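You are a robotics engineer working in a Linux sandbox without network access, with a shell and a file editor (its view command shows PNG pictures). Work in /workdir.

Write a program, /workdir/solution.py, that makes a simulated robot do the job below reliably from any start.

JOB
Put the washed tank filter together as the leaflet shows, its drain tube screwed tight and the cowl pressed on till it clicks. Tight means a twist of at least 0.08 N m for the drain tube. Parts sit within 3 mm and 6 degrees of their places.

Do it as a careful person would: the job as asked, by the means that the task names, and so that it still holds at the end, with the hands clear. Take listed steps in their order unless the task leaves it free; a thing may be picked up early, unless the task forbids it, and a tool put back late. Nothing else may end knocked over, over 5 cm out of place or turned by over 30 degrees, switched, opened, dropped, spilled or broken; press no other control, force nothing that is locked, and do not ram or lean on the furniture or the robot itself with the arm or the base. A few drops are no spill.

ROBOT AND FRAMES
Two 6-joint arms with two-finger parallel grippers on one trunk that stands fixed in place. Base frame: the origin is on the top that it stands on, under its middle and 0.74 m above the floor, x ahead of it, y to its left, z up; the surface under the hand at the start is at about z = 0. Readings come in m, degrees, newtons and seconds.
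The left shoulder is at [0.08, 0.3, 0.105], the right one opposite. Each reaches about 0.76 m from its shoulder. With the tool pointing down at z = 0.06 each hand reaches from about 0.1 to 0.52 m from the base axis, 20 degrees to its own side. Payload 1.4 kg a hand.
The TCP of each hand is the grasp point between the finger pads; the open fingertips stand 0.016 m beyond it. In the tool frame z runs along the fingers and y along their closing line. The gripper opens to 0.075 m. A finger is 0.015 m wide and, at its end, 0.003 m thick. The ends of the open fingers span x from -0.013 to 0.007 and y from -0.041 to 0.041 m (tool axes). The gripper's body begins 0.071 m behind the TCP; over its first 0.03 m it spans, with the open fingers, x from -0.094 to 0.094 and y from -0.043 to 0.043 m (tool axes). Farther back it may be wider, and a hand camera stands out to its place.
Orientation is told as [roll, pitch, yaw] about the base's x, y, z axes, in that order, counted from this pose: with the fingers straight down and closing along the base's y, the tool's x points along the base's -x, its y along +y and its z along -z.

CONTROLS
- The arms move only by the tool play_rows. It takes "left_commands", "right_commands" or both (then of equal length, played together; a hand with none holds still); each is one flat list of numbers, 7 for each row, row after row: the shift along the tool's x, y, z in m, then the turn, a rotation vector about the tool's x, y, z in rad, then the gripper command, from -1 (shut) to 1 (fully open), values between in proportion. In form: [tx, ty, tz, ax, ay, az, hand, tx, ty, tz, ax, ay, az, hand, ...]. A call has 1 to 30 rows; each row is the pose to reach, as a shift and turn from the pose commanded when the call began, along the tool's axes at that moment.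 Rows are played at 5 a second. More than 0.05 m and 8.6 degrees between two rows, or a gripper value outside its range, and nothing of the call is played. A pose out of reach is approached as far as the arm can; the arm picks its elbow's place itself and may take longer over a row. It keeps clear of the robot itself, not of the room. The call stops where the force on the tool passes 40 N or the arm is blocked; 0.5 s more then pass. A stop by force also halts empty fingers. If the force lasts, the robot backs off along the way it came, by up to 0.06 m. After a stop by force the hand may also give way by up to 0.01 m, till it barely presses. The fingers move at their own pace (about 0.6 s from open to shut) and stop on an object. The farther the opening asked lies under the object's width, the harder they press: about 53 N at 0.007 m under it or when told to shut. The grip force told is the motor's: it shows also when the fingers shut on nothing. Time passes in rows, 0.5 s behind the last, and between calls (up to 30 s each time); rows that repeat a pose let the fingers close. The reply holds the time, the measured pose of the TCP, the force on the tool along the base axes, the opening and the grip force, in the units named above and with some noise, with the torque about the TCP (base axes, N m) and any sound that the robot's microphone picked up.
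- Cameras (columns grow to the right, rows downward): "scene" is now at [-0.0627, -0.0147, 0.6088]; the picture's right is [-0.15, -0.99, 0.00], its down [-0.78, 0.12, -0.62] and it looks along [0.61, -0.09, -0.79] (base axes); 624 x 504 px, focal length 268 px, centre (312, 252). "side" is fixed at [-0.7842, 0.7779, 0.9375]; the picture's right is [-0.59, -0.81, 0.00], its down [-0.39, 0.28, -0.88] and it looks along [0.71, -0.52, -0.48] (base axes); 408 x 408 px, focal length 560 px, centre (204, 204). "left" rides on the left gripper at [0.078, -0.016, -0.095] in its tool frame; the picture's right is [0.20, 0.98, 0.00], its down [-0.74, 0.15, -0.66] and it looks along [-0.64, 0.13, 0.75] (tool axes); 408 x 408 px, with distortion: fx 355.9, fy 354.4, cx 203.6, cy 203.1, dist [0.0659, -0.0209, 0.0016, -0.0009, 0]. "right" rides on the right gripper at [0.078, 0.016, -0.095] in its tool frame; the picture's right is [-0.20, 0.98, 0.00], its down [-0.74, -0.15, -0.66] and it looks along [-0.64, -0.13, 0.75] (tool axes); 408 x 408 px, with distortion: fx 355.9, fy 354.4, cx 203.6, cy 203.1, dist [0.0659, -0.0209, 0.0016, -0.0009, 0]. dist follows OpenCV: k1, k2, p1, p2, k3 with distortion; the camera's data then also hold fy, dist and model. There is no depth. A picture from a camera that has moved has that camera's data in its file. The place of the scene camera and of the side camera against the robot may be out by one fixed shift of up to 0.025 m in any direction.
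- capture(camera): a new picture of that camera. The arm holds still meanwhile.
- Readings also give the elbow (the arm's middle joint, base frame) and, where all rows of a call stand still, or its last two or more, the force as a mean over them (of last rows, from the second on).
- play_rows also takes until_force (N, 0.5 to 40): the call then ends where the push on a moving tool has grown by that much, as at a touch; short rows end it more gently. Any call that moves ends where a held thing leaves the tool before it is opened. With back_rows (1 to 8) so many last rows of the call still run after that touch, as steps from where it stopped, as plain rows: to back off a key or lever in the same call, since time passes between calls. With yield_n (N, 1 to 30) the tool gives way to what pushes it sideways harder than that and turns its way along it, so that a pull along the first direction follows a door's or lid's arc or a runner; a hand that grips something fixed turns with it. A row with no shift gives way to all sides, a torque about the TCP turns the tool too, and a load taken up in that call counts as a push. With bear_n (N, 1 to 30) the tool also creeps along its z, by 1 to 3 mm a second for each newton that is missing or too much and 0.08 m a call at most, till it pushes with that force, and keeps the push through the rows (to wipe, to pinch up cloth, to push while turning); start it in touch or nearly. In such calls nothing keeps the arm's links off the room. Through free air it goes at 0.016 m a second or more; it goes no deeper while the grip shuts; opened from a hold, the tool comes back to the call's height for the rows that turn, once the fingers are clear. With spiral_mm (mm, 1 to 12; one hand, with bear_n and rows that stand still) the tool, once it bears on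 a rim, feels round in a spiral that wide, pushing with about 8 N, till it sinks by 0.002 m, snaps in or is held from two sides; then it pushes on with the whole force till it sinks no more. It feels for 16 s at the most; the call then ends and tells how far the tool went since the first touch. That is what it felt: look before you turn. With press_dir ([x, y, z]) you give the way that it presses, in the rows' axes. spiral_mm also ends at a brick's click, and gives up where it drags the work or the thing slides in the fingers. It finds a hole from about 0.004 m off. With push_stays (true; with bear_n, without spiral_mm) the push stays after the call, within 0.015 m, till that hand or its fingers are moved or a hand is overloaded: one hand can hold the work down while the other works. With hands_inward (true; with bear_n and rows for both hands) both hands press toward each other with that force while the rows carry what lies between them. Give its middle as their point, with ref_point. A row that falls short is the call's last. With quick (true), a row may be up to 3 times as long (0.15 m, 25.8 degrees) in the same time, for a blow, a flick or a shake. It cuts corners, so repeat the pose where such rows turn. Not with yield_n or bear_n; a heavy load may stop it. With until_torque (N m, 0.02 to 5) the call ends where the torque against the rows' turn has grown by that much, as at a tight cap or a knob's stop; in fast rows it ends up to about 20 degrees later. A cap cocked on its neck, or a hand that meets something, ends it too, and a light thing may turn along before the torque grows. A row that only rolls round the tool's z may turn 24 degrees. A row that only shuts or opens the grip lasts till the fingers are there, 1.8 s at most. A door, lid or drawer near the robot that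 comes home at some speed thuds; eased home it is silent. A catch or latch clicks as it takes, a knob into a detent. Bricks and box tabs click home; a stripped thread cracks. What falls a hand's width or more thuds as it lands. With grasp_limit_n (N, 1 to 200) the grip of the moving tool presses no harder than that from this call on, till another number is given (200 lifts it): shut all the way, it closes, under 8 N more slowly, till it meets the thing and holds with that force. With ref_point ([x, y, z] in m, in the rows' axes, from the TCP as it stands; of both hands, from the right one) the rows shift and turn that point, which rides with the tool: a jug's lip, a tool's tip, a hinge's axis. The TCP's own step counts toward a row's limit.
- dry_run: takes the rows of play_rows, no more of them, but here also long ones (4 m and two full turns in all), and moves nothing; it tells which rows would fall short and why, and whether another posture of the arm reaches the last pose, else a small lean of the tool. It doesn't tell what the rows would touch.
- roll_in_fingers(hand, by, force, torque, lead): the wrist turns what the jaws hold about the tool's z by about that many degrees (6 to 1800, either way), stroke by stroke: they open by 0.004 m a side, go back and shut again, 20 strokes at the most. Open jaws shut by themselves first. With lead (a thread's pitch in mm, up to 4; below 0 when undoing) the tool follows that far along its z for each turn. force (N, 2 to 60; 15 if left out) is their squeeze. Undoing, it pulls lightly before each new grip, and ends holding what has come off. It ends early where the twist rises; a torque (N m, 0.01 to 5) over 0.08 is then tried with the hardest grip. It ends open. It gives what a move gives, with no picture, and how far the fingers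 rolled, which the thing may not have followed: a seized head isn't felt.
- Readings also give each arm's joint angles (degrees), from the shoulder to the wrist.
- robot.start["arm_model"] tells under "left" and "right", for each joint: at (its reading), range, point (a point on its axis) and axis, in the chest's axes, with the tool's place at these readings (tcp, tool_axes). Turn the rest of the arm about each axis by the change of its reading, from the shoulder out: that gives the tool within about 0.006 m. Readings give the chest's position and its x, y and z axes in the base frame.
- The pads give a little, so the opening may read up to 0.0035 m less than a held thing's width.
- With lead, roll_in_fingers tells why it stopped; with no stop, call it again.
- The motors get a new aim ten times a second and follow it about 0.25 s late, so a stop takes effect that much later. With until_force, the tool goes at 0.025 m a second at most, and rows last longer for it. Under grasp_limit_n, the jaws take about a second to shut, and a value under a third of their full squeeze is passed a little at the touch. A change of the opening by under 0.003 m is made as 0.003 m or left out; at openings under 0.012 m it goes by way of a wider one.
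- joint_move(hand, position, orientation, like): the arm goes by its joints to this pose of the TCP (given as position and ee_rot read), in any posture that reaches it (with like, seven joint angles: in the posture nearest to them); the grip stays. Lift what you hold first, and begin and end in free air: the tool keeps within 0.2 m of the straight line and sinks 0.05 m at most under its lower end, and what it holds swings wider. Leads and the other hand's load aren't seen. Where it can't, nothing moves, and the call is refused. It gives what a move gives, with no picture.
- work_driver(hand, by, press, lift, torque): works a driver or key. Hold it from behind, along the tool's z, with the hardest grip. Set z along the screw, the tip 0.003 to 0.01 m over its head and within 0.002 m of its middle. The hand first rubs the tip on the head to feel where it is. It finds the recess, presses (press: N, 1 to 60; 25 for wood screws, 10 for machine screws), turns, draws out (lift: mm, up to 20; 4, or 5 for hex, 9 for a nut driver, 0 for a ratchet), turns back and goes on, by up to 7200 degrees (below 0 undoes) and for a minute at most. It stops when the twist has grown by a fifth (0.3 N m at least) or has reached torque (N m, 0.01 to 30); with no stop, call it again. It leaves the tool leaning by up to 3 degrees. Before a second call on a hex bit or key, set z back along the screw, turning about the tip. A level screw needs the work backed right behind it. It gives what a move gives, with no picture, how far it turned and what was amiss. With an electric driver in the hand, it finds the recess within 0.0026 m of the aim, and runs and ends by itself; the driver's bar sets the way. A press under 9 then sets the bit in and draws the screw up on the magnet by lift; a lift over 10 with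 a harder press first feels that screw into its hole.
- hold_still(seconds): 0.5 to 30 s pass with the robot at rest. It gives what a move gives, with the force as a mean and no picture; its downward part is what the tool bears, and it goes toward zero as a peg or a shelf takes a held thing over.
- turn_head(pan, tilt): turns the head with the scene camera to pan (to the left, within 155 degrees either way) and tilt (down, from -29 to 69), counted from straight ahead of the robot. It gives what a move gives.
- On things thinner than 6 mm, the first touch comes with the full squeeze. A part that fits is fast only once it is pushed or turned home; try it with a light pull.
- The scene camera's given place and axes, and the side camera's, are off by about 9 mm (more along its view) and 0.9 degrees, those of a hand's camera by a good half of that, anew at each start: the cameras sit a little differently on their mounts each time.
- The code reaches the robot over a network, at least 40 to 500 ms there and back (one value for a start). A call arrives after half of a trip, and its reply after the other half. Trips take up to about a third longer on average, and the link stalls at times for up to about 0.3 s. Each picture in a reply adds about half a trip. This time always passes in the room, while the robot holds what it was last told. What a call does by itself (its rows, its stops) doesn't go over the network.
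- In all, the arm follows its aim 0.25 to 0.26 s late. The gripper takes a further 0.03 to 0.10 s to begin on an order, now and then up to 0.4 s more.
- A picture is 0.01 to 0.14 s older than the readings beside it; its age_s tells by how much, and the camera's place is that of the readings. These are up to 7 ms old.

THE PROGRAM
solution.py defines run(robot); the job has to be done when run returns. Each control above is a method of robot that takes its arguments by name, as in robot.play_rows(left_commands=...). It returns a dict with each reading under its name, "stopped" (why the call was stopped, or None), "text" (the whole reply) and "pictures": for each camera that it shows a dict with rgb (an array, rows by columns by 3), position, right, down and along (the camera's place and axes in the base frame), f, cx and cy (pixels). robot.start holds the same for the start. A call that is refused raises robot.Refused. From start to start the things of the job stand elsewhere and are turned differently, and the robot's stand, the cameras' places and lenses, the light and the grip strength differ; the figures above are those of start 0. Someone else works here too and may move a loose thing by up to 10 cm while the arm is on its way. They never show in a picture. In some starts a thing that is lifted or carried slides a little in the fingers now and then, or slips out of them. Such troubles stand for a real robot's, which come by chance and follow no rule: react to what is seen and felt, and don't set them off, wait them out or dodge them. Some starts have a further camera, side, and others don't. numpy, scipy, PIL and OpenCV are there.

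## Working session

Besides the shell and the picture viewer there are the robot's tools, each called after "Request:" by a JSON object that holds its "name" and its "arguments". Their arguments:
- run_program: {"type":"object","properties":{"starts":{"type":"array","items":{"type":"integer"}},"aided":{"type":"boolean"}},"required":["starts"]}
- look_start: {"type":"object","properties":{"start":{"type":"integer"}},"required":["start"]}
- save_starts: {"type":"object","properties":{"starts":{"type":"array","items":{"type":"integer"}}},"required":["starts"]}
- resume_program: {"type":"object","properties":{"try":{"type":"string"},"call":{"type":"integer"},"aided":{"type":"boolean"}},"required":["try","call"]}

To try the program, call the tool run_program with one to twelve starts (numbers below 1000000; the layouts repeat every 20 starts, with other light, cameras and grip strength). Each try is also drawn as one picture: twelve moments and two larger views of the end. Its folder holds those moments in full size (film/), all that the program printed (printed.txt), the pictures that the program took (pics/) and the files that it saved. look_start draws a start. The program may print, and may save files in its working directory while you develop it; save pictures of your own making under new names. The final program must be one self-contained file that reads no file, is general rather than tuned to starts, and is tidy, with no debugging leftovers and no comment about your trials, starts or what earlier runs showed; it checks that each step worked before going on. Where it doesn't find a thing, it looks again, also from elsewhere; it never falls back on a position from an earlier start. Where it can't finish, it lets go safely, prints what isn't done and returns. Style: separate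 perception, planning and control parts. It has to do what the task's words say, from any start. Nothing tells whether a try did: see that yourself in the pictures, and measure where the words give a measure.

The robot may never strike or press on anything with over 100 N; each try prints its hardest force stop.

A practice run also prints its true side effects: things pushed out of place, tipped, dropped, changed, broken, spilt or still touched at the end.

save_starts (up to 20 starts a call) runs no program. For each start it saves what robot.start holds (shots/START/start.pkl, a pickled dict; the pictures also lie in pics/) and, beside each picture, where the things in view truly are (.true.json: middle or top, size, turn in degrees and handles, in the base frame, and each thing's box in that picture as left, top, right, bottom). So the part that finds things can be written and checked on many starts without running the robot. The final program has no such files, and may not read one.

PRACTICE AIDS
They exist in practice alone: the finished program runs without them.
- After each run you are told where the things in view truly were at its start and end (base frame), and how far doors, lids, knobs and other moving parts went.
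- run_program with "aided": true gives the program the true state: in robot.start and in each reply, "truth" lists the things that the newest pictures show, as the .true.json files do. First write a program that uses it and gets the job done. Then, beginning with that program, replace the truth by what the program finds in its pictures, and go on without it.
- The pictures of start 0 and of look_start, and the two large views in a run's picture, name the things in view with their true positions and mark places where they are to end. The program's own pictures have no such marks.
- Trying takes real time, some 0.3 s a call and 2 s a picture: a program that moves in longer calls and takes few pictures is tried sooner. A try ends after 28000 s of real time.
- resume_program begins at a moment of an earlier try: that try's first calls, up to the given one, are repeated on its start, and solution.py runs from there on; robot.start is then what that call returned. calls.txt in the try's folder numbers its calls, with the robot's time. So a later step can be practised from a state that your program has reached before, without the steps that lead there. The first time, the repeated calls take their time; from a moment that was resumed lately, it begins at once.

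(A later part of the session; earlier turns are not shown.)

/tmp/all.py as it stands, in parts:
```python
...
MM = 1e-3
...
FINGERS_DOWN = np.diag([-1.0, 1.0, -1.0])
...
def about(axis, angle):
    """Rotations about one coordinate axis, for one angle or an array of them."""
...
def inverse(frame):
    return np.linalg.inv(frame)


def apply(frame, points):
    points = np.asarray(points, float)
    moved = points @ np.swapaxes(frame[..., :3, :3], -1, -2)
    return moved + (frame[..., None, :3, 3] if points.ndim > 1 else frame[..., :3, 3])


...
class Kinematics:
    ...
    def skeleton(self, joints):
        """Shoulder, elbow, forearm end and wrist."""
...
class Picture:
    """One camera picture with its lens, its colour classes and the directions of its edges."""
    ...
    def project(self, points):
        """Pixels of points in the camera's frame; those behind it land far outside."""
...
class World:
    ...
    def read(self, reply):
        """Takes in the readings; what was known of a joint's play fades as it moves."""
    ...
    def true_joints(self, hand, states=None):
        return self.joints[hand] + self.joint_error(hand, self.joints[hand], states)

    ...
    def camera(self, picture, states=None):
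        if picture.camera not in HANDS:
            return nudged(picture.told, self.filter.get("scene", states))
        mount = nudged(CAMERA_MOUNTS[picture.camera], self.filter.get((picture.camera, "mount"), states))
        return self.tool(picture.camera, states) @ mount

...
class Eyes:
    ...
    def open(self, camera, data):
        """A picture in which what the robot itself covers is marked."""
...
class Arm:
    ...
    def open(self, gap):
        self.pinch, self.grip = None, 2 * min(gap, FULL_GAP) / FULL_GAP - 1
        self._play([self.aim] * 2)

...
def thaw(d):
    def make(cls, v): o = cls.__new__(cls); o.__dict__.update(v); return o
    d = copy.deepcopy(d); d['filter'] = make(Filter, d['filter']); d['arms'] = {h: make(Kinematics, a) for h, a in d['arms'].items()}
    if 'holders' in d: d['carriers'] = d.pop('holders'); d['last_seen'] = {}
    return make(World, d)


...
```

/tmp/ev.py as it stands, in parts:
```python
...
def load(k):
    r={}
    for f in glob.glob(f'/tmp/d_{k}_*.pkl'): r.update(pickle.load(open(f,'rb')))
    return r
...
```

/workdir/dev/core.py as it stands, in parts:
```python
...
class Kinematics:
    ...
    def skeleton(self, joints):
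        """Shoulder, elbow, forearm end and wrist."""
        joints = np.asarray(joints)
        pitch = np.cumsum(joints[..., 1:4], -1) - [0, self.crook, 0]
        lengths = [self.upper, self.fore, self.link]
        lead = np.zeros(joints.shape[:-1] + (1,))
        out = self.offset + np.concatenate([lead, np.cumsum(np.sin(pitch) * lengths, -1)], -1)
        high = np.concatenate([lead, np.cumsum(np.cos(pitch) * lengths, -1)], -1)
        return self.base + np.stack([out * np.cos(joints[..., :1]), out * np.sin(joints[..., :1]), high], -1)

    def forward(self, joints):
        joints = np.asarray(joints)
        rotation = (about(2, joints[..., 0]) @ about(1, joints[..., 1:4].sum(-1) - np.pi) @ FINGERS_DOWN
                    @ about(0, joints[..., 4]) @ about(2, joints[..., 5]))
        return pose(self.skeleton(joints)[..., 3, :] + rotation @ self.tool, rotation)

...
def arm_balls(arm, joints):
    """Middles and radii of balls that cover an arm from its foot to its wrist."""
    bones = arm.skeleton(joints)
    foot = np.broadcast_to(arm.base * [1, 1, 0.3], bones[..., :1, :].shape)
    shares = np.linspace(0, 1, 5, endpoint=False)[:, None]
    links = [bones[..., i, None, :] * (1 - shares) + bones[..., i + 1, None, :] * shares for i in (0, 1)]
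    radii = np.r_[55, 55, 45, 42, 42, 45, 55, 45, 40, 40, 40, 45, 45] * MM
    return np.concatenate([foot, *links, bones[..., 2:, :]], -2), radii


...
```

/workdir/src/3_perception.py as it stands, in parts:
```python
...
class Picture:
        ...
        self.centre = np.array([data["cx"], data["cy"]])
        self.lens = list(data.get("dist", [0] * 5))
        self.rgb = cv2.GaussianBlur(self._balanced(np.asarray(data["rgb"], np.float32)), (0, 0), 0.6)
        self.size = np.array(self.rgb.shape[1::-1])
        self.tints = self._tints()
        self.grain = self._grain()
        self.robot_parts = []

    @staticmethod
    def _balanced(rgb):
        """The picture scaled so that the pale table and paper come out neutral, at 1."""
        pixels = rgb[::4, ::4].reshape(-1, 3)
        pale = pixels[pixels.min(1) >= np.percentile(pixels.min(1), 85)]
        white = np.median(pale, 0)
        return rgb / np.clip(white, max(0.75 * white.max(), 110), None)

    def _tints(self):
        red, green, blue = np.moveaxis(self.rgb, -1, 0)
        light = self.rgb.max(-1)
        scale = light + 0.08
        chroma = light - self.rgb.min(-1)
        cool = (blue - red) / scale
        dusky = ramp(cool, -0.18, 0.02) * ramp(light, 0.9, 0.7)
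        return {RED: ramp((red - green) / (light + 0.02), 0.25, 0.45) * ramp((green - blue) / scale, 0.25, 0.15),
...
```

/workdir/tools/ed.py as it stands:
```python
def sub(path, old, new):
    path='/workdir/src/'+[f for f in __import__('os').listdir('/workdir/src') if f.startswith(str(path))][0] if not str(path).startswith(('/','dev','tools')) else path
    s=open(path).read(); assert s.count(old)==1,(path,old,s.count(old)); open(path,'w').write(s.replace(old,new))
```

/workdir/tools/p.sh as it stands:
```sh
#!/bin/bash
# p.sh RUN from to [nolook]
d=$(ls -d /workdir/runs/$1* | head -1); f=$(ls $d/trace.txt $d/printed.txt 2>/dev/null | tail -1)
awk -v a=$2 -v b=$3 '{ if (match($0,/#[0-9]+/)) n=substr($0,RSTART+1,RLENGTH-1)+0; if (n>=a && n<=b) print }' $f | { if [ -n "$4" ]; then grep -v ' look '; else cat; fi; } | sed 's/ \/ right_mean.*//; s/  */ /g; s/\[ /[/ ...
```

```bash
cd /workdir && W=210 tools/p.sh 039_start159 185 225; echo; W=210 tools/p.sh 039_start152 165 190
```

```text
 #186 left travel(2) at [350.09 -6.45 85.54] miss [4.09 0.24 1.63 -0.41 -0.54 0.31] F [-6.5, 6.4, -2.7] Tz 0.07 gap 36.2 0.0
 #187 look left corr [-1.38 -1.39 1.04]: board q0.85 n130 s1 | tube q0.86 n167 s3 | cowl q0.92 n41 s0
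 #188 left move(1) at [353.24 -10.4 44.49] miss [1.44 -2.35 1.72 -0.06 -0.05 -0.29] F [4.7, -5.7, 1.1] Tz 0.08 gap 36.2 0.0
 #189 look left corr [1.62 1.39 0.11]: board q0.92 n103 s16 | tube q0.81 n234 s5
 #190 left move(1) at [353.8 -9.62 27.7] miss [0.03 -0.91 -0.99 -0.02 0.06 -0.04] F [-6.4, 8.0, -1.6] Tz -0.01 gap 36.2 0.1
 #191 left settle(1) at [353.69 -9.12 27.98] miss [-0.08 -0.42 -0.72 0.1 0. -0.02] F [0.8, -0.3, 0.0] Tz -0.04 gap 36.2 0.0
 #192 look left corr [0.15 0.18 -0.14]: tube q0.73 n345 s1 | board q0.94 n90 s6
 #193 left grasp(1) at [353.63 -9.05 27.84] F [0.3, -1.1, 0.1] Tz 0.0 gap 19.1 31.3
 #194 look left corr [-0.03 0.1 0.07]: board q0.83 n83 s2 | tube q0.65 n155 s0 | cowl q0.98 n18 s0
 tube on sump [-6.28 -80.94 14.04] axis [0.31 -0.95 0.09] in hand [55.57 0.02 8.99] axis [-1. -0. 0.]
 #195 left move(1) at [354.11 -9.55 59.51] miss [0.5 -0.6 -3.39 0.06 0.11 -0.1] F [3.2, -2.1, 1.3] Tz -0.05 gap 19.1 31.4
 #196 look left corr [0.16 -0.06 0.31]: board q0.83 n86 s0 | tube q0.78 n172 s6 | cowl q0.88 n61 s1
 tube on sump [-5.04 -83.74 46.48] axis [0.32 -0.95 0.07] in hand [53.33 -0.11 8.68] axis [-1. 0. 0.02]
== #196 put tube (510s)
 #198 left travel(2) at [180. 176.68 44.99] miss [0.07 0.13 0.4 -0.07 -0.02 -0.08] F [3.7, -2.8, 1.0] Tz -0.1 gap 19.1 31.3
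 #199 find sump up in scene span 0.13 -> q0.00 (0.5s)
 #199 look scene corr None: basket q0.05 n122 s0 | board q0.90 n151 s0 | sump q0.29 n77 s0 | cowl q0.87 n55 s0 | mesh q0.09 n44 s0
Setback: the basket is not where it was
== #199 recover (517s)
 #200 left move(1) at [179.17 177.92 79.47] miss [-0.87 1.14 -0.51 0.02 0.01 -0.1] F [-1.0, 3.5, -2.4] Tz -0.03 gap 19.1 31.3
 #201 left travel(1) at [254.66 342.05 190.36] miss [-1.07 0.37 0.36 0.04 0.52 0.05] F [-1.3, 0.7, -1.0] Tz 0.02 gap 19.1 31.6
 #202 look scene corr None: basket q0.87 n122 s0 | board q0.90 n151 s0 | sump q0.54 n160 s0 | cowl q0.88 n55 s0 | mesh q0.58 n51 s0
 #203 right travel(1) at [291.19 64.57 184.43] miss [-1.12 0.48 3.13 0.19 0.14 -0.23] F [0.7, 0.2, 0.8] Tz -0.06 gap 75.1 0.0
 #204 look right corr [-1.1 0.31 0.53]: basket q0.85 n183 s1 | sump q0.48 n176 s3 | mesh q0.61 n69 s1
 basket on sump [-0.91 0.97 51.53] axis [0.26 0.26] 
 mesh on sump [-0.02 0.4 21.79] axis [0.58 0.48] 
 tube on sump [-133.58 208.04 160.14] axis [0.9 0.2 0.4] in hand [53.33 -0.11 8.68] axis [-1. 0. 0.02]
== #204 fit tube (529s)
== #204 put tube (529s)
 #205 right travel(1) at [257.9 -339.46 189.13] miss [2.17 2.02 -0.87 0.11 -0.12 0.3] F [-1.5, 1.3, -2.8] Tz -0.04 gap 75.1 0.0
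Setback: the tube can't be put in as it is held
== #205 recover (534s)
 #206 look scene corr None: basket q0.87 n122 s0 | board q0.90 n151 s0 | sump q0.54 n160 s0 | cowl q0.88 n55 s0 | mesh q0.59 n51 s0
 #207 right travel(1) at [293.51 62.34 182.9] miss [1.01 -2.03 1.67 -0.04 -0.02 -0.31] F [0.6, 0.1, 0.7] Tz -0.07 gap 75.1 0.1
 #208 look right corr [-0.11 -0.32 -0.31]: basket q0.87 n183 s0 | sump q0.47 n180 s2 | mesh q0.62 n68 s0
 basket on sump [-0.94 0.92 51.47] axis [0.31 0.3] 
 mesh on sump [-0.04 0.29 21.71] axis [0.62 0.57] 
 tube on sump [-133.68 208. 160.08] axis [0.9 0.2 0.4] in hand [53.33 -0.11 8.68] axis [-1. 0. 0.02]
== #208 fit tube (541s)
 #209 right travel(1) at [258.55 -341.73 188.07] miss [2.82 -0.25 -1.93 -0.18 -0.06 0.26] F [2.6, 0.0, 1.8] Tz 0.04 gap 75.1 0.1
 #210 left travel(1) at [405.23 279.54 44.37] miss [1.78 -0.39 -0.23 -0.29 -0.13 -0.07] F [-2.8, -0.1, -1.2] Tz 0.01 gap 19.1 31.2
 #211 left move(1) at [403.76 280.42 21.39] miss [0.31 0.5 0.8 0.17 0.07 0.27] F [1.5, -0.7, -0.2] Tz 0.0 gap 19.1 31.9
 #212 left open(1) at [403.98 280.72 21.23] F [2.2, -0.3, 0.5] Tz 0.04 gap 36.0 0.2
 #213 left move(1) at [402.17 281.61 77.95] miss [2.11 0.75 1.86 0.02 -0.47 0.] F [2.0, -0.6, 0.7] Tz 0.0 gap 36.0 0.1
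== #213 locate tube (554s)
 #214 left travel(1) at [257.13 341.8 191.71] miss [1.4 0.12 1.71 0.16 -0.08 -0.03] F [0.3, -0.5, -0.2] Tz 0.01 gap 36.0 0.0
 #215 look scene corr None: basket q0.88 n122 s0 | board q0.90 n151 s0 | sump q0.54 n160 s0 | cowl q0.87 n55 s0 | mesh q0.58 n51 s0
 #215 find tube up,ly,le,st,pe in scene span 0.50 -> q0.49 [347.46 275.78 10.1] axis [1. -0.02 0.05] (14.3s)
 #216 left travel(1) at [385.42 271.92 89.63] miss [-1.34 -1.01 -0.83 -0.02 -0.17 0.1] F [-0.3, 0.0, 1.0] Tz -0.05 gap 36.0 0.1
 #217 look left corr [0.05 -0.55 0.03]: tube q0.63 n195 s0
 #217 find tube up,ly,le,st,pe in left span 0.04 -> q0.53 [352.96 275.45 10.9] axis [1. -0.02 0.07] (1.8s)
 #218 left travel(1) at [401.31 251.97 92.33] miss [-0.43 0.07 -0.3 0.2 0.21 -0.25] F [2.6, -0.9, 0.2] Tz -0.08 gap 36.0 0.1
 #219 look left corr [1.56 -1.6 -0.24]: tube q0.49 n179 s9
 #220 look scene corr None: basket q0.88 n122 s0 | board q0.90 n151 s0 | sump q0.51 n160 s0 | tube q0.51 n56 s0 | cowl q0.87 n55 s0 | mesh q0.47 n51 s0
GRASP tube lying left cost 7.6 tilt 90 h 110 q [-5. 38. 75. 64. -4. -4.] home 0.4s
 #221 left open(1) at [402.92 249.63 91.88] F [0.1, -0.3, -0.2] Tz 0.0 gap 47.0 0.0
 #222 left travel(1) at [456.83 269.85 83.75] miss [-0.83 1.29 -0.11 -0.01 0.34 0.3] F [-1.4, -0.3, -0.9] Tz 0.02 gap 47.0 0.0
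 #223 look left corr [1.63 0.22 2.]: tube!(0.36) q0.54 n134 s1
 #224 left move(1) at [455.18 269.63 40.74] miss [-2.32 -0.61 -0.01 0.04 0.23 -0.2] F [0.1, -0.4, -0.6] Tz -0.05 gap 47.0 0.0
 #225 look left corr [0.02 0.26 0.3]: tube q0.63 n203 s2

 #165 look left corr [0.48 -0.15 0.72]: board q0.88 n115 s4 | tube q0.75 n241 s13 | cowl q0.50 n21 s1
 #166 left move(1) at [335.33 16.8 42.66] miss [-1.94 1.76 -0.14 0.24 0.31 -0.13] F [2.5, -3.7, 1.0] Tz -0.1 gap 38.2 0.1
 #167 look left corr [-0.39 0.09 0.1]: board q0.90 n94 s3 | tube q0.66 n304 s1 | sump q0.75 n26 s2 | cowl q0.21 n22 s0
 #168 left move(1) at [336.36 14.49 27.81] miss [-1.2 0.45 -1.01 0.34 0.13 -0.02] F [5.7, -6.4, 0.7] Tz 0.05 gap 38.2 0.0
 #169 left settle(1) at [337.64 13.76 29.19] miss [0.08 -0.27 0.37 -0.11 0.21 0.06] F [-1.9, 3.5, 0.5] Tz -0.01 gap 38.2 0.1
 #170 look left corr [1.26 0.16 0.44]: tube q0.70 n337 s9 | board!(0.56) q0.88 n97 s2 | sump q0.44 n26 s0
 #171 left grasp(1) at [338.96 13.92 29.71] F [-0.3, -0.3, -0.1] Tz -0.02 gap 18.8 34.4
 #172 look left corr [-0.02 0.32 -0.1]: board q0.95 n58 s3 | tube q0.68 n158 s0 | sump q0.36 n27 s1
 tube on sump [7.57 -86.54 16.36] axis [0.25 -0.97 0.07] in hand [30.02 -0.3 10.79] axis [-1. 0.01 0.]
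 #173 left move(1) at [339.16 15.89 63.95] miss [0.23 1.64 -0.65 0.19 0.19 0.09] F [-6.3, 7.6, -2.9] Tz 0.0 gap 18.8 33.8
 #174 look left corr [0.23 -1.24 -0.12]: board q0.82 n77 s6 | tube q0.73 n155 s4 | cowl q0.88 n34 s5 | sump q0.29 n19 s4
 tube on sump [8.46 -88.14 51.34] axis [0.25 -0.97 0.05] in hand [27.98 -0.33 10.24] axis [-1. 0.01 0.02]
== #174 put tube (521s)
 #176 left travel(2) at [179.29 163.35 44.11] miss [-0.45 1.37 -0.3 0.37 -0.03 0.04] F [-3.2, 3.7, -2.6] Tz 0.04 gap 18.8 33.6
 #177 look scene corr None: board q0.86 n138 s3 | basket q0.02 n95 s0 | cowl q0.83 n48 s0 | sump q0.38 n41 s0 | mesh q0.02 n26 s0
Setback: the basket is not where it was
== #177 recover (526s)
 #178 left move(1) at [180.19 163.04 79.53] miss [0.91 -0.41 0.37 -0.37 -0.1 -0.1] F [-0.1, 0.4, 0.4] Tz 0.02 gap 18.8 33.9
 #180 left travel(2) at [253.28 341.69 190.31] miss [-2.35 0.1 0.31 -0.14 0.11 -0.08] F [0.5, -0.3, 0.3] Tz 0.03 gap 18.8 33.4
 #181 look scene corr None: basket q0.78 n111 s0 | board q0.87 n138 s1 | sump q0.50 n147 s0 | cowl q0.83 n48 s0 | mesh q0.58 n45 s0
 #182 right travel(1) at [273.52 64.99 182.7] miss [-1.06 -1.83 1.02 -0.19 -0.11 0.] F [-0.9, -0.8, -1.0] Tz 0.0 gap 75.0 0.0
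 #183 look right corr [1.2 0.13 -0.34]: basket q0.90 n188 s0 | sump q0.51 n183 s2 | mesh q0.62 n74 s1
 basket on sump [-0.81 1.11 51.53] axis [0.15 -0.05] 
 mesh on sump [-0.58 -0.16 22.72] axis [0.61 0.06] 
 tube on sump [-91.53 207.78 168.79] axis [0.89 0.2 0.4] in hand [27.97 -0.33 10.24] axis [-1. 0.01 0.02]
== #183 fit tube (540s)
== #183 put tube (540s)
 #184 right travel(1) at [257.95 -339.39 187.69] miss [2.33 2.19 -2.31 0.19 -0.1 0.57] F [1.8, 1.0, 1.2] Tz 0.05 gap 75.0 0.0
Setback: the tube can't be put in as it is held
== #184 recover (545s)
 #185 look scene corr None: basket q0.78 n111 s0 | board q0.86 n138 s1 | sump q0.50 n147 s0 | cowl q0.83 n48 s0 | mesh q0.57 n46 s0
 #186 right travel(1) at [276.48 65.23 181.37] miss [1.65 -1.52 -0.04 -0.22 0.14 -0.83] F [-5.0, -7.7, -6.6] Tz -0.01 gap 75.0 0.1
 #187 look right corr [0.43 -0.18 0.45]: basket q0.91 n179 s0 | sump q0.53 n183 s0 | mesh q0.58 n73 s0
 basket on sump [-0.83 1.08 51.46] axis [0.22 -0.03] 
 mesh on sump [-0.52 -0.2 22.5] axis [0.67 0.17] 
 tube on sump [-91.48 207.89 168.67] axis [0.89 0.2 0.4] in hand [27.97 -0.33 10.24] axis [-1. 0.01 0.02]
== #187 fit tube (553s)
 #188 right travel(1) at [259.4 -340. 188.66] miss [3.77 1.58 -1.34 0.38 -0.23 0.53] F [0.7, 0.1, 1.0] Tz 0.05 gap 75.0 0.1
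 #189 left travel(1) at [359.32 280.24 46.93] miss [1.3 0.5 2.51 0.11 -0.21 0.1] F [-1.0, 0.0, -0.2] Tz 0.02 gap 18.8 33.7
 #190 left move(1) at [358.47 279.52 21.56] miss [0.46 -0.22 1.14 -0.22 0.23 -0.22] F [-1.6, -0.7, 1.0] Tz 0.04 gap 18.8 34.0
```

```bash
cd /workdir && cat tools/vq.py; python tools/vq.py 2 750 039_start159:199 039_start152:177
```

```text
import cv2,numpy as np,sys,glob
# vq.py cols width run:n[f][c] ...  first overlay at or after call n (f: the find one; s: scene, cropped; h: a hand's)
cols=int(sys.argv[1]); W=int(sys.argv[2]); ims=[]
for a in sys.argv[3:]:
    run,n=a.split(':'); run=sorted(glob.glob(f"/workdir/runs/{run}*"))[0]; k=int(n.rstrip('fsh'))
    fs=[f for f in sorted(glob.glob(run+'/v*.jpg')) if int(f.split('/')[-1][1:4])>=k and ('f' in n)==f.endswith('_f.jpg') and ('s' not in n or 'scene' in f) and ('h' not in n or 'scene' not in f)]
    f=fs[0]; im=cv2.imread(f)
    if 'scene' in f: im=im[130:490,190:550]
    im=cv2.resize(im,(W,W),interpolation=cv2.INTER_AREA if im.shape[0]>W else cv2.INTER_CUBIC); cv2.putText(im,run[-2:]+':'+f.split('/')[-1][1:-4],(4,16),0,.55,(0,0,255),2); ims.append(im)
while len(ims)%cols: ims.append(ims[0]*0)
cv2.imwrite('/tmp/s.png',np.vstack([np.hstack(ims[i:i+cols]) for i in range(0,len(ims),cols)]))
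```

View /tmp/s.png

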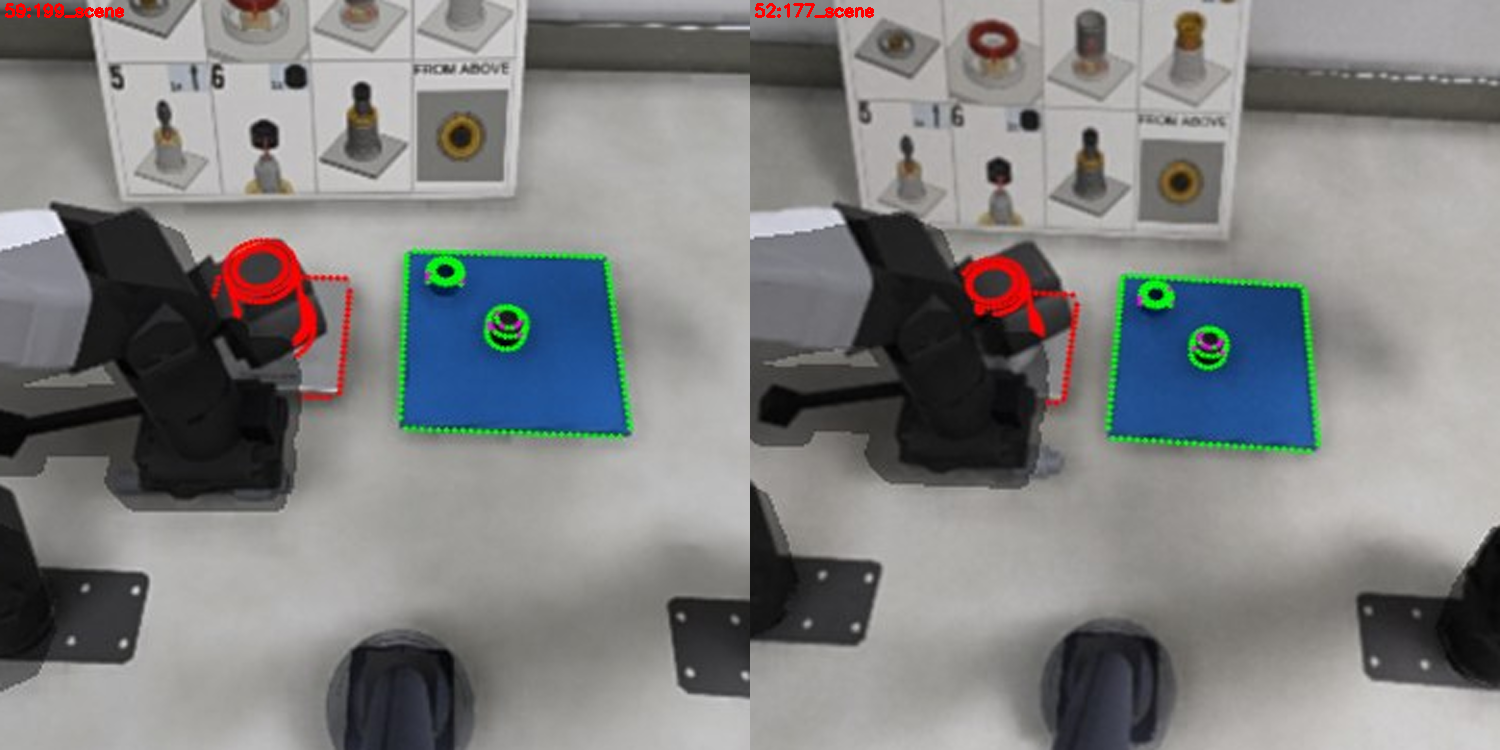

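```bash
cd /workdir && cat tools/ld.py; cat > /tmp/wr.py <<'E'
exec(open('/workdir/tools/ld.py').read())
import glob
ims=[]
for run,n in (('039_start159',199),('039_start152',177),('039_start138',109),('039_start148',240)):
    fs=sorted(glob.glob(f'/workdir/runs/{run}/w*.pkl')); 
    for f in fs:
        if int(f[-7:-4])>=n:
            d,cam,pic=pickle.load(open(f,'rb'))
            if cam=='scene': break
    w=thaw(d); p=Picture('scene',pic); C=inverse(w.camera(p))
    im=cv2.resize(np.clip(np.asarray(pic['rgb'])[:,:,::-1].astype(float)**.7*6,0,255).astype(np.uint8),None,fx=3,fy=3,interpolation=cv2.INTER_CUBIC)
    q=w.true_joints('left'); a=w.arms['left']; b=a.skeleton(q)
    R=about(2,q[0])@about(1,q[1:4].sum()-np.pi)
    print(np.degrees(q).round(), b.round(3), a.link, a.tool)
    for pt,col in [(x,(0,255,0)) for x in b]+[(b[3]+R[:,0]*s,(0,0,255)) for s in (.02,.04,.06,.08,.1)]:
        u=p.project(apply(C,pt)); cv2.circle(im,tuple((u*3+1).astype(int).tolist()),4,col,-1)
    c=b[3]+R[:,0]*.055; u=p.project(apply(C,c)); cv2.circle(im,tuple((u*3+1).astype(int).tolist()),int(3*.04*p.focal[0]/apply(C,c)[2]),(255,0,0),1)
    u=(u*3).astype(int); x0=max(0,u[0]-400); y0=max(0,u[1]-250); ims.append(im[y0:y0+600,x0:x0+700])
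cv2.imwrite('/tmp/s.png',np.vstack([np.hstack(ims[:2]),np.hstack(ims[2:])]))
E
python /tmp/wr.py
```

```text
import os
exec(compile(open('/workdir/dev/core.py').read()+open('/workdir/dev/hooks.py').read(),'/tmp/all.py','exec'))
open('/tmp/all.py','w').write(open('/workdir/dev/core.py').read()+open('/workdir/dev/hooks.py').read())
def sheet(ims,cols,path='/tmp/s.png'):
    h=max(i.shape[0] for i in ims); w=max(i.shape[1] for i in ims)
    ims=[np.pad(i,((0,h-i.shape[0]),(0,w-i.shape[1]),(0,0))) for i in ims]
    while len(ims)%cols: ims.append(np.zeros_like(ims[0]))
    cv2.imwrite(path,np.vstack([np.hstack(ims[i:i+cols]) for i in range(0,len(ims),cols)]))
def plot(x,y,title='',c=None,size=(260,240),line=False):
    x,y=np.asarray(x,float),np.asarray(y,float); W,H=size; im=np.full((H,W,3),255,np.uint8)
    lo=np.array([x.min(),y.min()]); hi=np.array([x.max(),y.max()]); pad=(hi-lo)*.06+1e-9; lo-=pad; hi+=pad
    P=lambda a,b:(int(30+(a-lo[0])/(hi[0]-lo[0])*(W-34)),int(H-16-(b-lo[1])/(hi[1]-lo[1])*(H-32)))
    for k in (0,1):
        s=10**np.floor(np.log10((hi[k]-lo[k])/2.5)); s*=max(m for m in (1,2,5) if s*m<=(hi[k]-lo[k])/2.5)
        for v in np.arange(np.ceil(lo[k]/s)*s,hi[k],s):
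            a,b=(P(v,lo[1]),P(v,hi[1])) if k==0 else (P(lo[0],v),P(hi[0],v))
            cv2.line(im,a,b,(120,)*3 if abs(v)<s/9 else (220,)*3); cv2.putText(im,'%.3g'%(round(v/s)*s),(a[0]-8,H-4) if k==0 else (0,a[1]+3),0,.33,(0,0,0),1,cv2.LINE_AA)
    for i in range(len(x)):
        col=(0,0,0) if c is None else [(255,0,0),(0,160,0),(0,0,255),(200,0,200),(0,160,200)][int(c[i])%5]
        cv2.circle(im,P(x[i],y[i]),2,col,-1,cv2.LINE_AA)
        if line and i: cv2.line(im,P(x[i-1],y[i-1]),P(x[i],y[i]),(150,)*3)
    cv2.putText(im,title,(34,12),0,.42,(0,0,200),1,cv2.LINE_AA); return im
[-52. -15. 136.  57.   3.  38.] [[0.07 0.28 0.1 ]
 [0.03 0.34 0.36]
 [0.18 0.15 0.29]
 [0.18 0.14 0.21]] 0.07400114174294936 [0.04 0.   0.17]
[-56. -13. 134.  55.   1.  35.] [[0.07 0.28 0.1 ]
 [0.04 0.33 0.36]
 [0.17 0.13 0.29]
 [0.17 0.13 0.21]] 0.073948286008095 [0.04 0.   0.17]
[-32. -11. 127.  31.   0.   9.] [[0.08 0.29 0.1 ]
 [0.03 0.32 0.36]
 [0.24 0.19 0.31]
 [0.28 0.17 0.25]] 0.07398919881919996 [0.04 0.   0.17]
[ 12. -27. 111.  71.  -0.   0.] [[ 0.08  0.3   0.1 ]
 [-0.04  0.28  0.34]
 [ 0.19  0.33  0.43]
 [ 0.23  0.34  0.36]] 0.07400343576438362 [0.04 0.   0.17]
```

View /tmp/s.png

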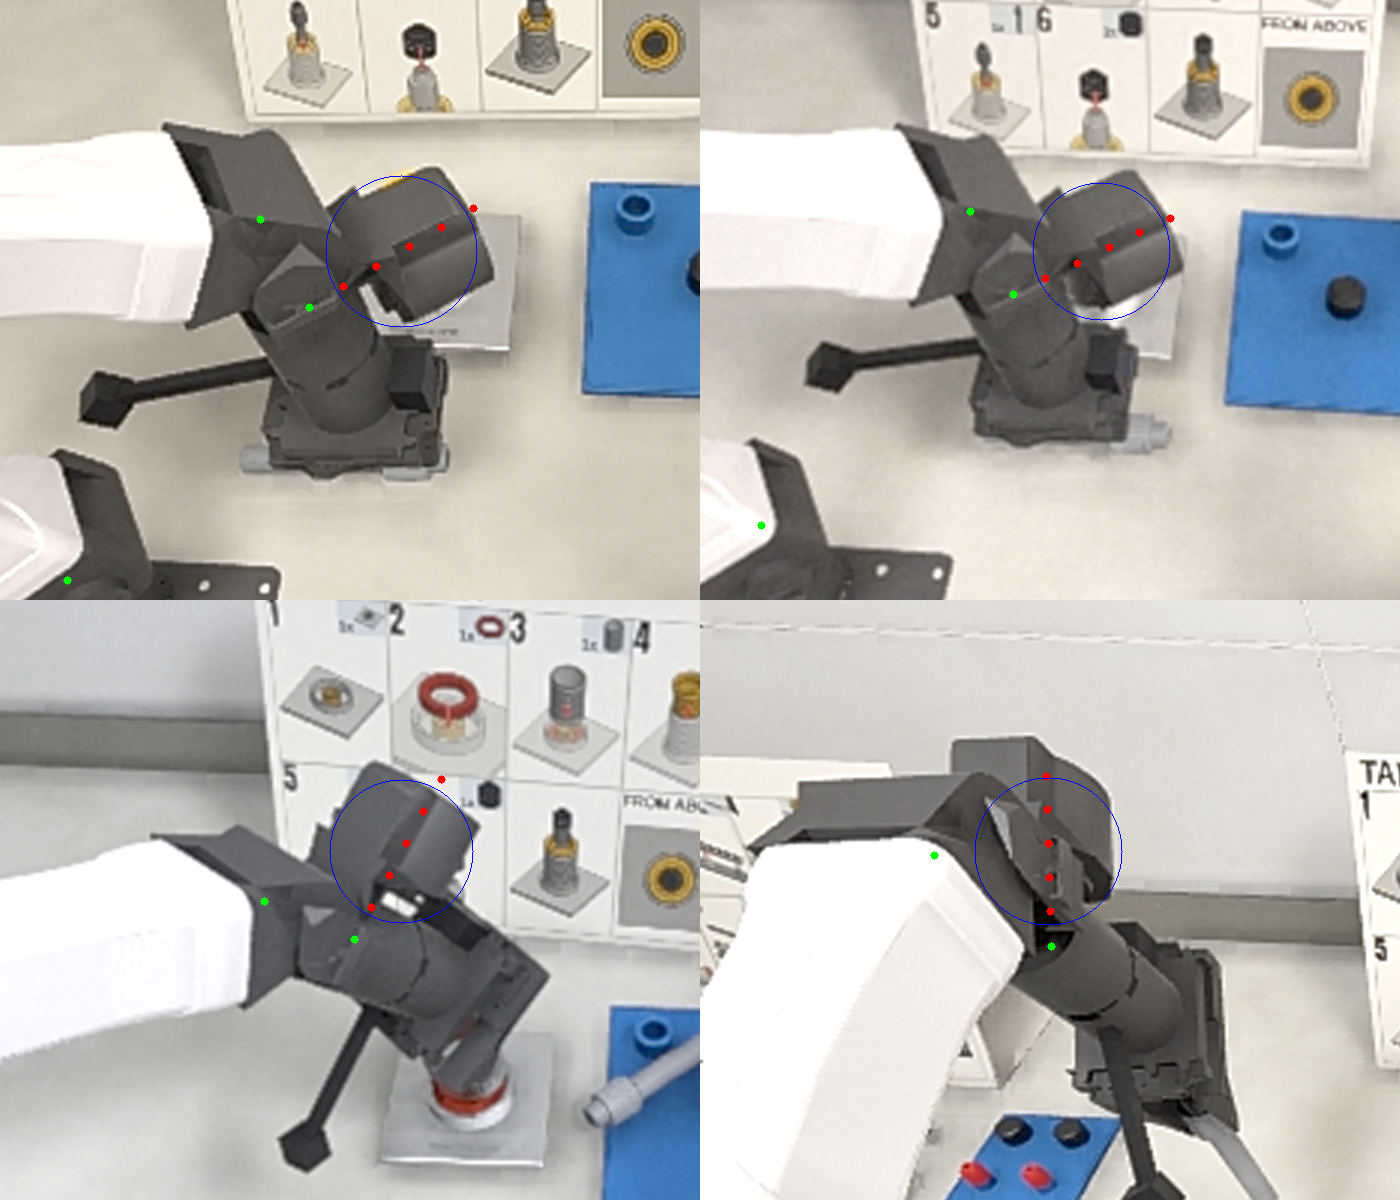

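```bash
cd /workdir && python - <<'E'
exec(open('/workdir/tools/ed.py').read())
sub(2,'''    """Middles and radii of balls that cover an arm from its foot to its wrist."""''','''    """Middles and radii of balls that cover an arm from its foot to its wrist and the motor that stands out there."""''')
sub(2,'''    radii = np.r_[55, 55, 45, 42, 42, 45, 55, 45, 40, 40, 40, 45, 45] * MM
    return np.concatenate([foot, *links, bones[..., 2:, :]], -2), radii''','''    motor = bones[..., 3:, :] + 62 * MM * arm.wrist_axes(joints)[..., None, :, 0]
    radii = np.r_[55, 55, 45, 42, 42, 45, 55, 45, 40, 40, 40, 45, 45, 45] * MM
    return np.concatenate([foot, *links, bones[..., 2:, :], motor], -2), radii''')
sub(1,'''    def forward(self, joints):
        joints = np.asarray(joints)
        rotation = (about(2, joints[..., 0]) @ about(1, joints[..., 1:4].sum(-1) - np.pi) @ FINGERS_DOWN
                    @ about(0, joints[..., 4]) @ about(2, joints[..., 5]))
''','''    @staticmethod
    def wrist_axes(joints):
        """The axes of the link that carries the wrist; they are the base's when it hangs down straight ahead."""
        return about(2, joints[..., 0]) @ about(1, joints[..., 1:4].sum(-1) - np.pi)

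    def forward(self, joints):
        rotation = self.wrist_axes(joints) @ FINGERS_DOWN @ about(0, joints[..., 4]) @ about(2, joints[..., 5])
''')
sub(1,'''        joints = np.asarray(joints)
        pitch = np.cumsum''','''        pitch = np.cumsum''')
E
./build.sh dev; grep -n "0.8 \* radii" src/3_perception.py; W=210 tools/p.sh 039_start148 186 217 | grep -v " find "; python tools/vq.py 3 560 039_start148:204h 039_start148:219 039_start148:232
```

```text
596:            balls = apply(to_camera, middles)[:, None] + 0.8 * radii[:, None, None] * ring
 #191 left settle(7) at [313.58 139.82 145.8] miss [-0.33 0.3 -0.36 0.14 0.17 0.03] F [-1.2, -0.4, -0.1] Tz 0.01 gap 29.0 31.2
 #192 look left corr [-0.79 0.73 -0.4]: basket q0.80 n222 s5 | board!(0.37) q0.81 n96 s1 | tube q0.50 n107 s0 | mesh!(0.43) q0.65 n70 s1 | sump q0.36 n36 s1 | cowl q0.20 n35 s0
 basket on sump [-1.94 1.94 52.64] axis [-0.06 -0.02] 
 mesh on sump [-2.69 2.91 23.37] axis [0.32 -0.22] 
 tube on sump [-1.79 1.41 29.7] axis [0.34 -0.23] in hand [37.84 0.52 109.32] axis [-0.39 -0.01 -0.92]
 #198 left settle(6) at [313.69 139.62 146.06] miss [-0.23 0.08 -0.08 0.11 -0.07 -0.] F [-0.7, 0.3, -0.3] Tz -0.01 gap 29.0 31.3
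 #199 left move(1) at [313.08 139.55 142.63] miss [-0.84 0.01 6.49 -0.26 -0.74 -0.] F [-5.3, 3.7, -1.6] Tz 0.03 gap 29.0 30.8
 #200 look left corr [-1.86 2.61 1.76]: basket!(0.65) q0.76 n199 s1 | board q0.84 n90 s1 | tube q0.50 n103 s0 | mesh q0.69 n74 s2 | sump q0.20 n35 s1 | cowl q0.75 n33 s9
 basket on sump [-1.75 1.86 53.82] axis [-0.02 0.17] 
 mesh on sump [-2.65 2.65 23.56] axis [0.48 -0.17] 
 tube on sump [-1.68 1.28 28.9] axis [-0.49 0.68] in hand [38.19 0.2 109.16] axis [-0.39 -0. -0.92]
 #201 left move(1) at [314.56 139.79 145.63] miss [0.63 0.3 -2.98 0.35 0.21 -0.12] F [-5.9, 2.4, -5.2] Tz 0.04 gap 29.0 31.2
 #202 look left corr [-0.96 0.08 -0.35]: basket q0.79 n220 s7 | board q0.82 n96 s3 | tube q0.49 n105 s0 | mesh q0.65 n74 s1 | cowl q0.81 n34 s3 | sump q0.20 n35 s0
 basket on sump [-1.16 1.49 53.77] axis [0.04 0.2] 
 mesh on sump [-2.57 2.53 23.67] axis [0.48 -0.15] 
 tube on sump [-1.17 1.11 29.64] axis [0.39 -0.4] in hand [38.23 0.19 109.12] axis [-0.39 -0. -0.92]
 #209 left settle(7) at [313.68 139.81 146.19] miss [-0.32 0.34 0.1 -0.05 0.07 0.09] F [-4.0, 0.9, -2.6] Tz 0.04 gap 29.0 31.5
 #210 look left corr [-0.9 1.27 0.41]: basket!(0.69) q0.80 n222 s0 | board q0.85 n96 s0 | tube q0.48 n105 s0 | mesh q0.68 n75 s3 | cowl q0.85 n35 s2 | sump q0.23 n32 s1
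 basket on sump [-1.19 1.33 53.96] axis [0.6 0.02] 
 mesh on sump [-2.63 2.5 23.82] axis [0.51 -0.16] 
 tube on sump [-1.3 1.07 31.06] axis [0.01 0.26] in hand [38.32 0.16 109.05] axis [-0.39 -0. -0.92]
 #217 left settle(7) at [314.19 139.02 145.99] miss [0.11 -0.4 -0.06 0.17 0.28 -0.08] F [-0.5, -0.1, 0.7] Tz -0.01 gap 29.0 31.1
```

View /tmp/s.png

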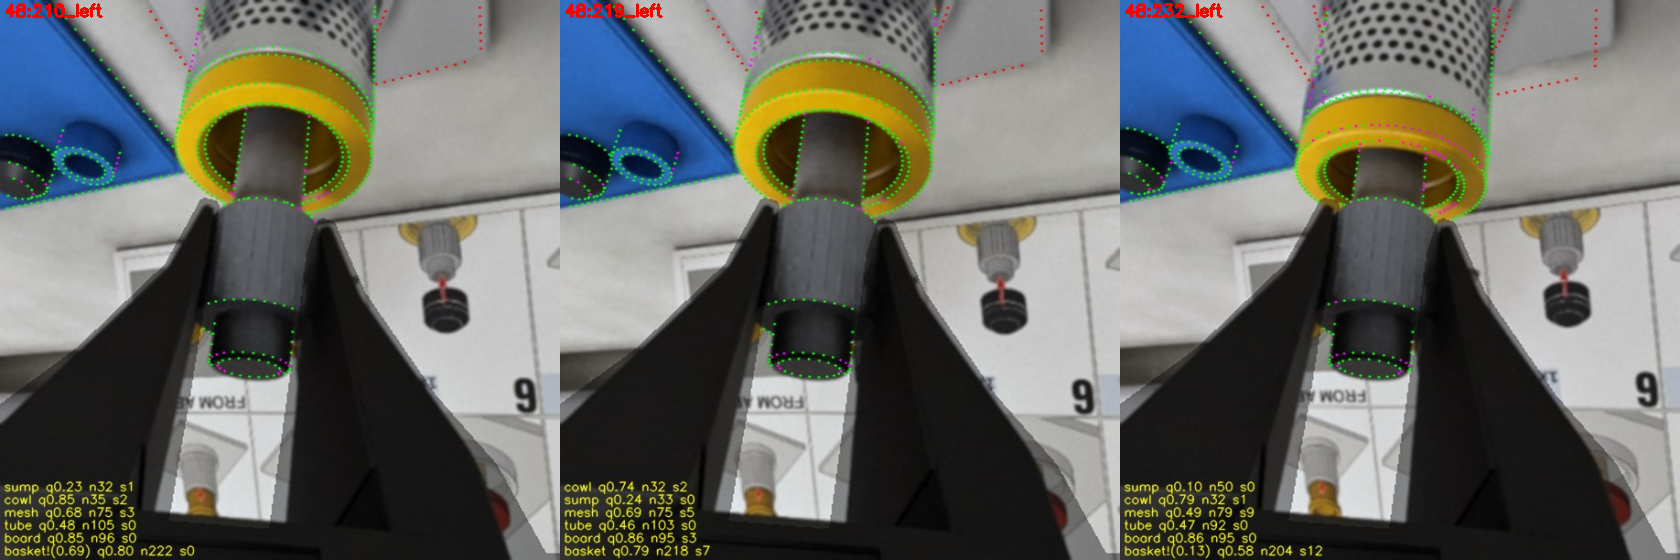

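```bash
cd /workdir && cat tools/offers.py; python tools/offers.py 036 037 038 039 | tail -60; W=210 tools/p.sh 039_start148 165 190 | grep -v " find "
```

```text
# offers.py RUN...  how many offers each opening took, by part and tilt of the hold
import re,glob,sys,collections
c=collections.defaultdict(list)
for r in sys.argv[1:]:
    for d in sorted(glob.glob(f'/workdir/runs/{r}_*')):
        tilt=None; cur=None
        for l in open(d+'/trace.txt'):
            m=re.match(r'GRASP (\w+) (\w+) (\w+)',l)
            if m: kind=m[1],m[2]; k=0
            if l.startswith('=='):
                if ' put ' in l: k=0
                cur=None
                if ' enter ' in l: cur=c[kind+(k,)]; cur.append(0); k+=1
            elif cur is not None and ' settle(' in l: cur[-1]+=.5
for k,v in sorted(c.items()): print(k,' '.join('%g'%x for x in v))
('basket', 'upright', 0) 1 1 1 1 1 1 1 1 1 1 1 1 1 1 1 1 1 1 1 1 1 1 1 1 1 1 1 1 1 1 1 1 1 1 1 1 1 1 1 1 1 1 1 1 1 1
('cowl', 'upright', 0) 1 1 1 1 1 1 1 1 1 1 2 1 1 1 1 1 1 1 1 1 1 1 1 1 1 1 1 1 1 1 1 1 2 1 1 1 1 1 1 1 1 1 1 1 1 1
('mesh', 'upright', 0) 1 1 1 1 0 1 1 1 1 1 1 1 1 1 1 1 1 1 1 1 1 1 1 1 1 1 1 1 1 1 1 1 2 1 1 1 2 1 0 1 1 1 1 1 1 1 1 1
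('seal', 'upright', 0) 1 1 1 1 1 1 1 1 1 1 1 1 1 1 1 1 1 1 1 1 1 1 1 1 1 1 1 1 1 1 1 1 1 1 1 1 1 1 1 1 1 1 1 1 1 1 1
('tube', 'lying', 0) 1 1 1 1 1 1 0 0 0 0 1 1 1 0 0 1 1 1 1 1 1 1 1 1 1 1 1 2 1 1 1 2 1 1
('tube', 'lying', 1) 1 1 1 1 6 1 1 1 1 0 1 2 1 1 6 2 1 1 1 3 1 1 1 1 1 1 1 1
('tube', 'upright', 0) 1 1 1 1 1 1 1 1 1 1 1 1 1 1 1 1 1 1 1 1 1 1 1 1 1
('tube', 'upright', 1) 1 1 1 1 1 1 1 1 1 1 1 1 1 1 1 1 1 1 1 1 1 3 1 1 1
 #165 left move(1) at [373.61 -7.97 122.66] miss [-0.61 0.41 -1.18 0.08 0.12 -0.18] F [4.4, -4.9, 2.9] Tz -0.02 gap 46.9 0.1
 #165 left settle(0) at [373.61 -7.97 122.66] miss [-0.61 0.41 -1.18 0.08 0.12 -0.18] F [4.4, -4.9, 2.9] Tz -0.02 gap 46.9 0.1
 #166 look left corr [-0.72 -0.73 -0.05]: board q0.83 n110 s9 | tube q0.75 n185 s4 | cowl q0.77 n100 s1
 #167 left grasp(1) at [372.98 -7.79 122.57] F [-2.9, 2.4, -0.9] Tz 0.03 gap 29.1 31.5
 #168 look left corr [0.11 -0.18 0.36]: board q0.86 n110 s1 | tube q0.78 n138 s1 | cowl q0.75 n100 s0
 tube on sump [57.93 -147.2 7.17] axis [0.05 -0.97] in hand [37.26 1.06 109.52] axis [-0.38 -0.01 -0.92]
 #169 left move(1) at [372.11 -7.3 157.29] miss [-0.97 0.68 -0.65 0.16 0.16 0.] F [-3.3, 2.8, -3.1] Tz 0.03 gap 29.1 31.4
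 #170 look left corr [0.11 0.14 0.2]: board q0.96 n52 s0 | tube q0.80 n149 s0 | cowl q0.72 n75 s0
 tube on sump [56.73 -146.25 41.74] axis [0.2 -1.03] in hand [37.17 0.91 109.51] axis [-0.38 -0.01 -0.92]
== #170 put tube (367s)
 #172 left travel(2) at [312.56 140.45 240.5] miss [0.67 -1.2 -0.74 0.02 -0.23 -0.01] F [0.8, -1.4, 1.4] Tz 0.0 gap 29.1 32.3
 #173 look scene corr None: board q0.87 n122 s0 | basket q0.76 n87 s0 | sump q0.41 n123 s0 | cowl q0.85 n44 s0 | mesh q0.53 n42 s0
 #174 look left corr [-0.81 -0.43 -0.58]: board q0.86 n79 s1 | tube q0.73 n149 s0 | basket q0.87 n16 s0 | cowl q0.78 n52 s0
 basket on sump [-2.08 2.04 52.69] axis [0.06 -0.04] 
 tube on sump [-1.84 0.11 124.4] axis [-0.21 0.09] in hand [36.76 0.94 109.53] axis [-0.38 -0.01 -0.93]
== #174 enter tube (374s)
 #175 left move(1) at [311.45 141.38 176.15] miss [-0.53 -0.34 -0.09 -0.01 -0.07 -0.11] F [4.9, -1.9, 3.0] Tz -0.03 gap 29.1 31.3
 #176 look left corr [0.28 0.77 -0.35]: basket q0.86 n175 s3 | board q0.84 n90 s3 | tube q0.73 n135 s1 | cowl q0.74 n49 s0 | mesh q0.85 n21 s1 | sump q0.43 n16 s0
 basket on sump [-2.09 2.07 52.7] axis [0.03 -0.05] 
 mesh on sump [-2.39 1.8 23.29] axis [0.26 -0.25] 
 tube on sump [-2.53 2.79 60.14] axis [0.18 -0.16] in hand [37.03 0.86 109.54] axis [-0.38 -0.01 -0.93]
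 #179 left settle(3) at [311.76 142.13 173.91] miss [-0.06 0.37 0.09 0.02 0.13 -0.03] F [-1.2, 0.7, -2.7] Tz 0.0 gap 29.1 31.5
 #180 look left corr [0.14 -0.58 0.68]: basket q0.88 n175 s3 | board q0.85 n90 s1 | tube q0.70 n135 s0 | cowl q0.71 n51 s0 | mesh q0.81 n21 s1 | sump q0.45 n16 s0
 basket on sump [-2.08 2.09 52.68] axis [0. -0.07] 
 mesh on sump [-2.38 1.8 23.29] axis [0.27 -0.24] 
 tube on sump [-2.14 1.81 58.9] axis [0.1 0.02] in hand [37.11 0.83 109.57] axis [-0.38 -0.01 -0.92]
 #180 left settle(0) at [311.9 141.56 174.59] miss [0.15 -0.22 0.73 -0.02 0.1 -0.08] F [-1.2, 0.7, -2.7] Tz 0.0 gap 29.1 31.5
 #181 left move(1) at [311.15 141.46 162.04] miss [-0.59 -0.32 -0.32 0.09 0.07 0.26] F [2.2, -1.1, 0.4] Tz -0.01 gap 29.1 31.4
 #182 look left corr [0.15 0.32 0.03]: basket q0.88 n210 s2 | board q0.86 n91 s1 | tube q0.62 n121 s0 | mesh q0.74 n47 s1 | cowl q0.78 n39 s0 | sump q0.56 n23 s0
 basket on sump [-2.08 2.11 52.73] axis [-0.02 -0.1] 
 mesh on sump [-2.35 1.77 23.25] axis [0.27 -0.2] 
 tube on sump [-3.21 2.55 46.3] axis [0.36 -0.19] in hand [37.61 0.58 109.45] axis [-0.38 -0.01 -0.92]
== #182 enter tube (387s)
 #183 left move(1) at [313.28 139.68 148.63] miss [-0.55 0.09 -0.09 0.14 0.3 -0.12] F [4.3, -1.8, 2.3] Tz -0.08 gap 29.0 31.5
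 #184 look left corr [-0.35 0.69 -0.41]: basket q0.81 n219 s7 | board q0.85 n98 s9 | tube q0.54 n110 s0 | mesh q0.63 n60 s1 | cowl q0.69 n36 s2 | sump q0.42 n35 s1
 basket on sump [-2.01 1.99 52.71] axis [-0.04 -0.04] 
 mesh on sump [-2.33 1.76 23.25] axis [0.28 -0.18] 
 tube on sump [-1.79 1.12 32.52] axis [0.42 -0.16] in hand [37.77 0.57 109.34] axis [-0.39 -0.01 -0.92]
```

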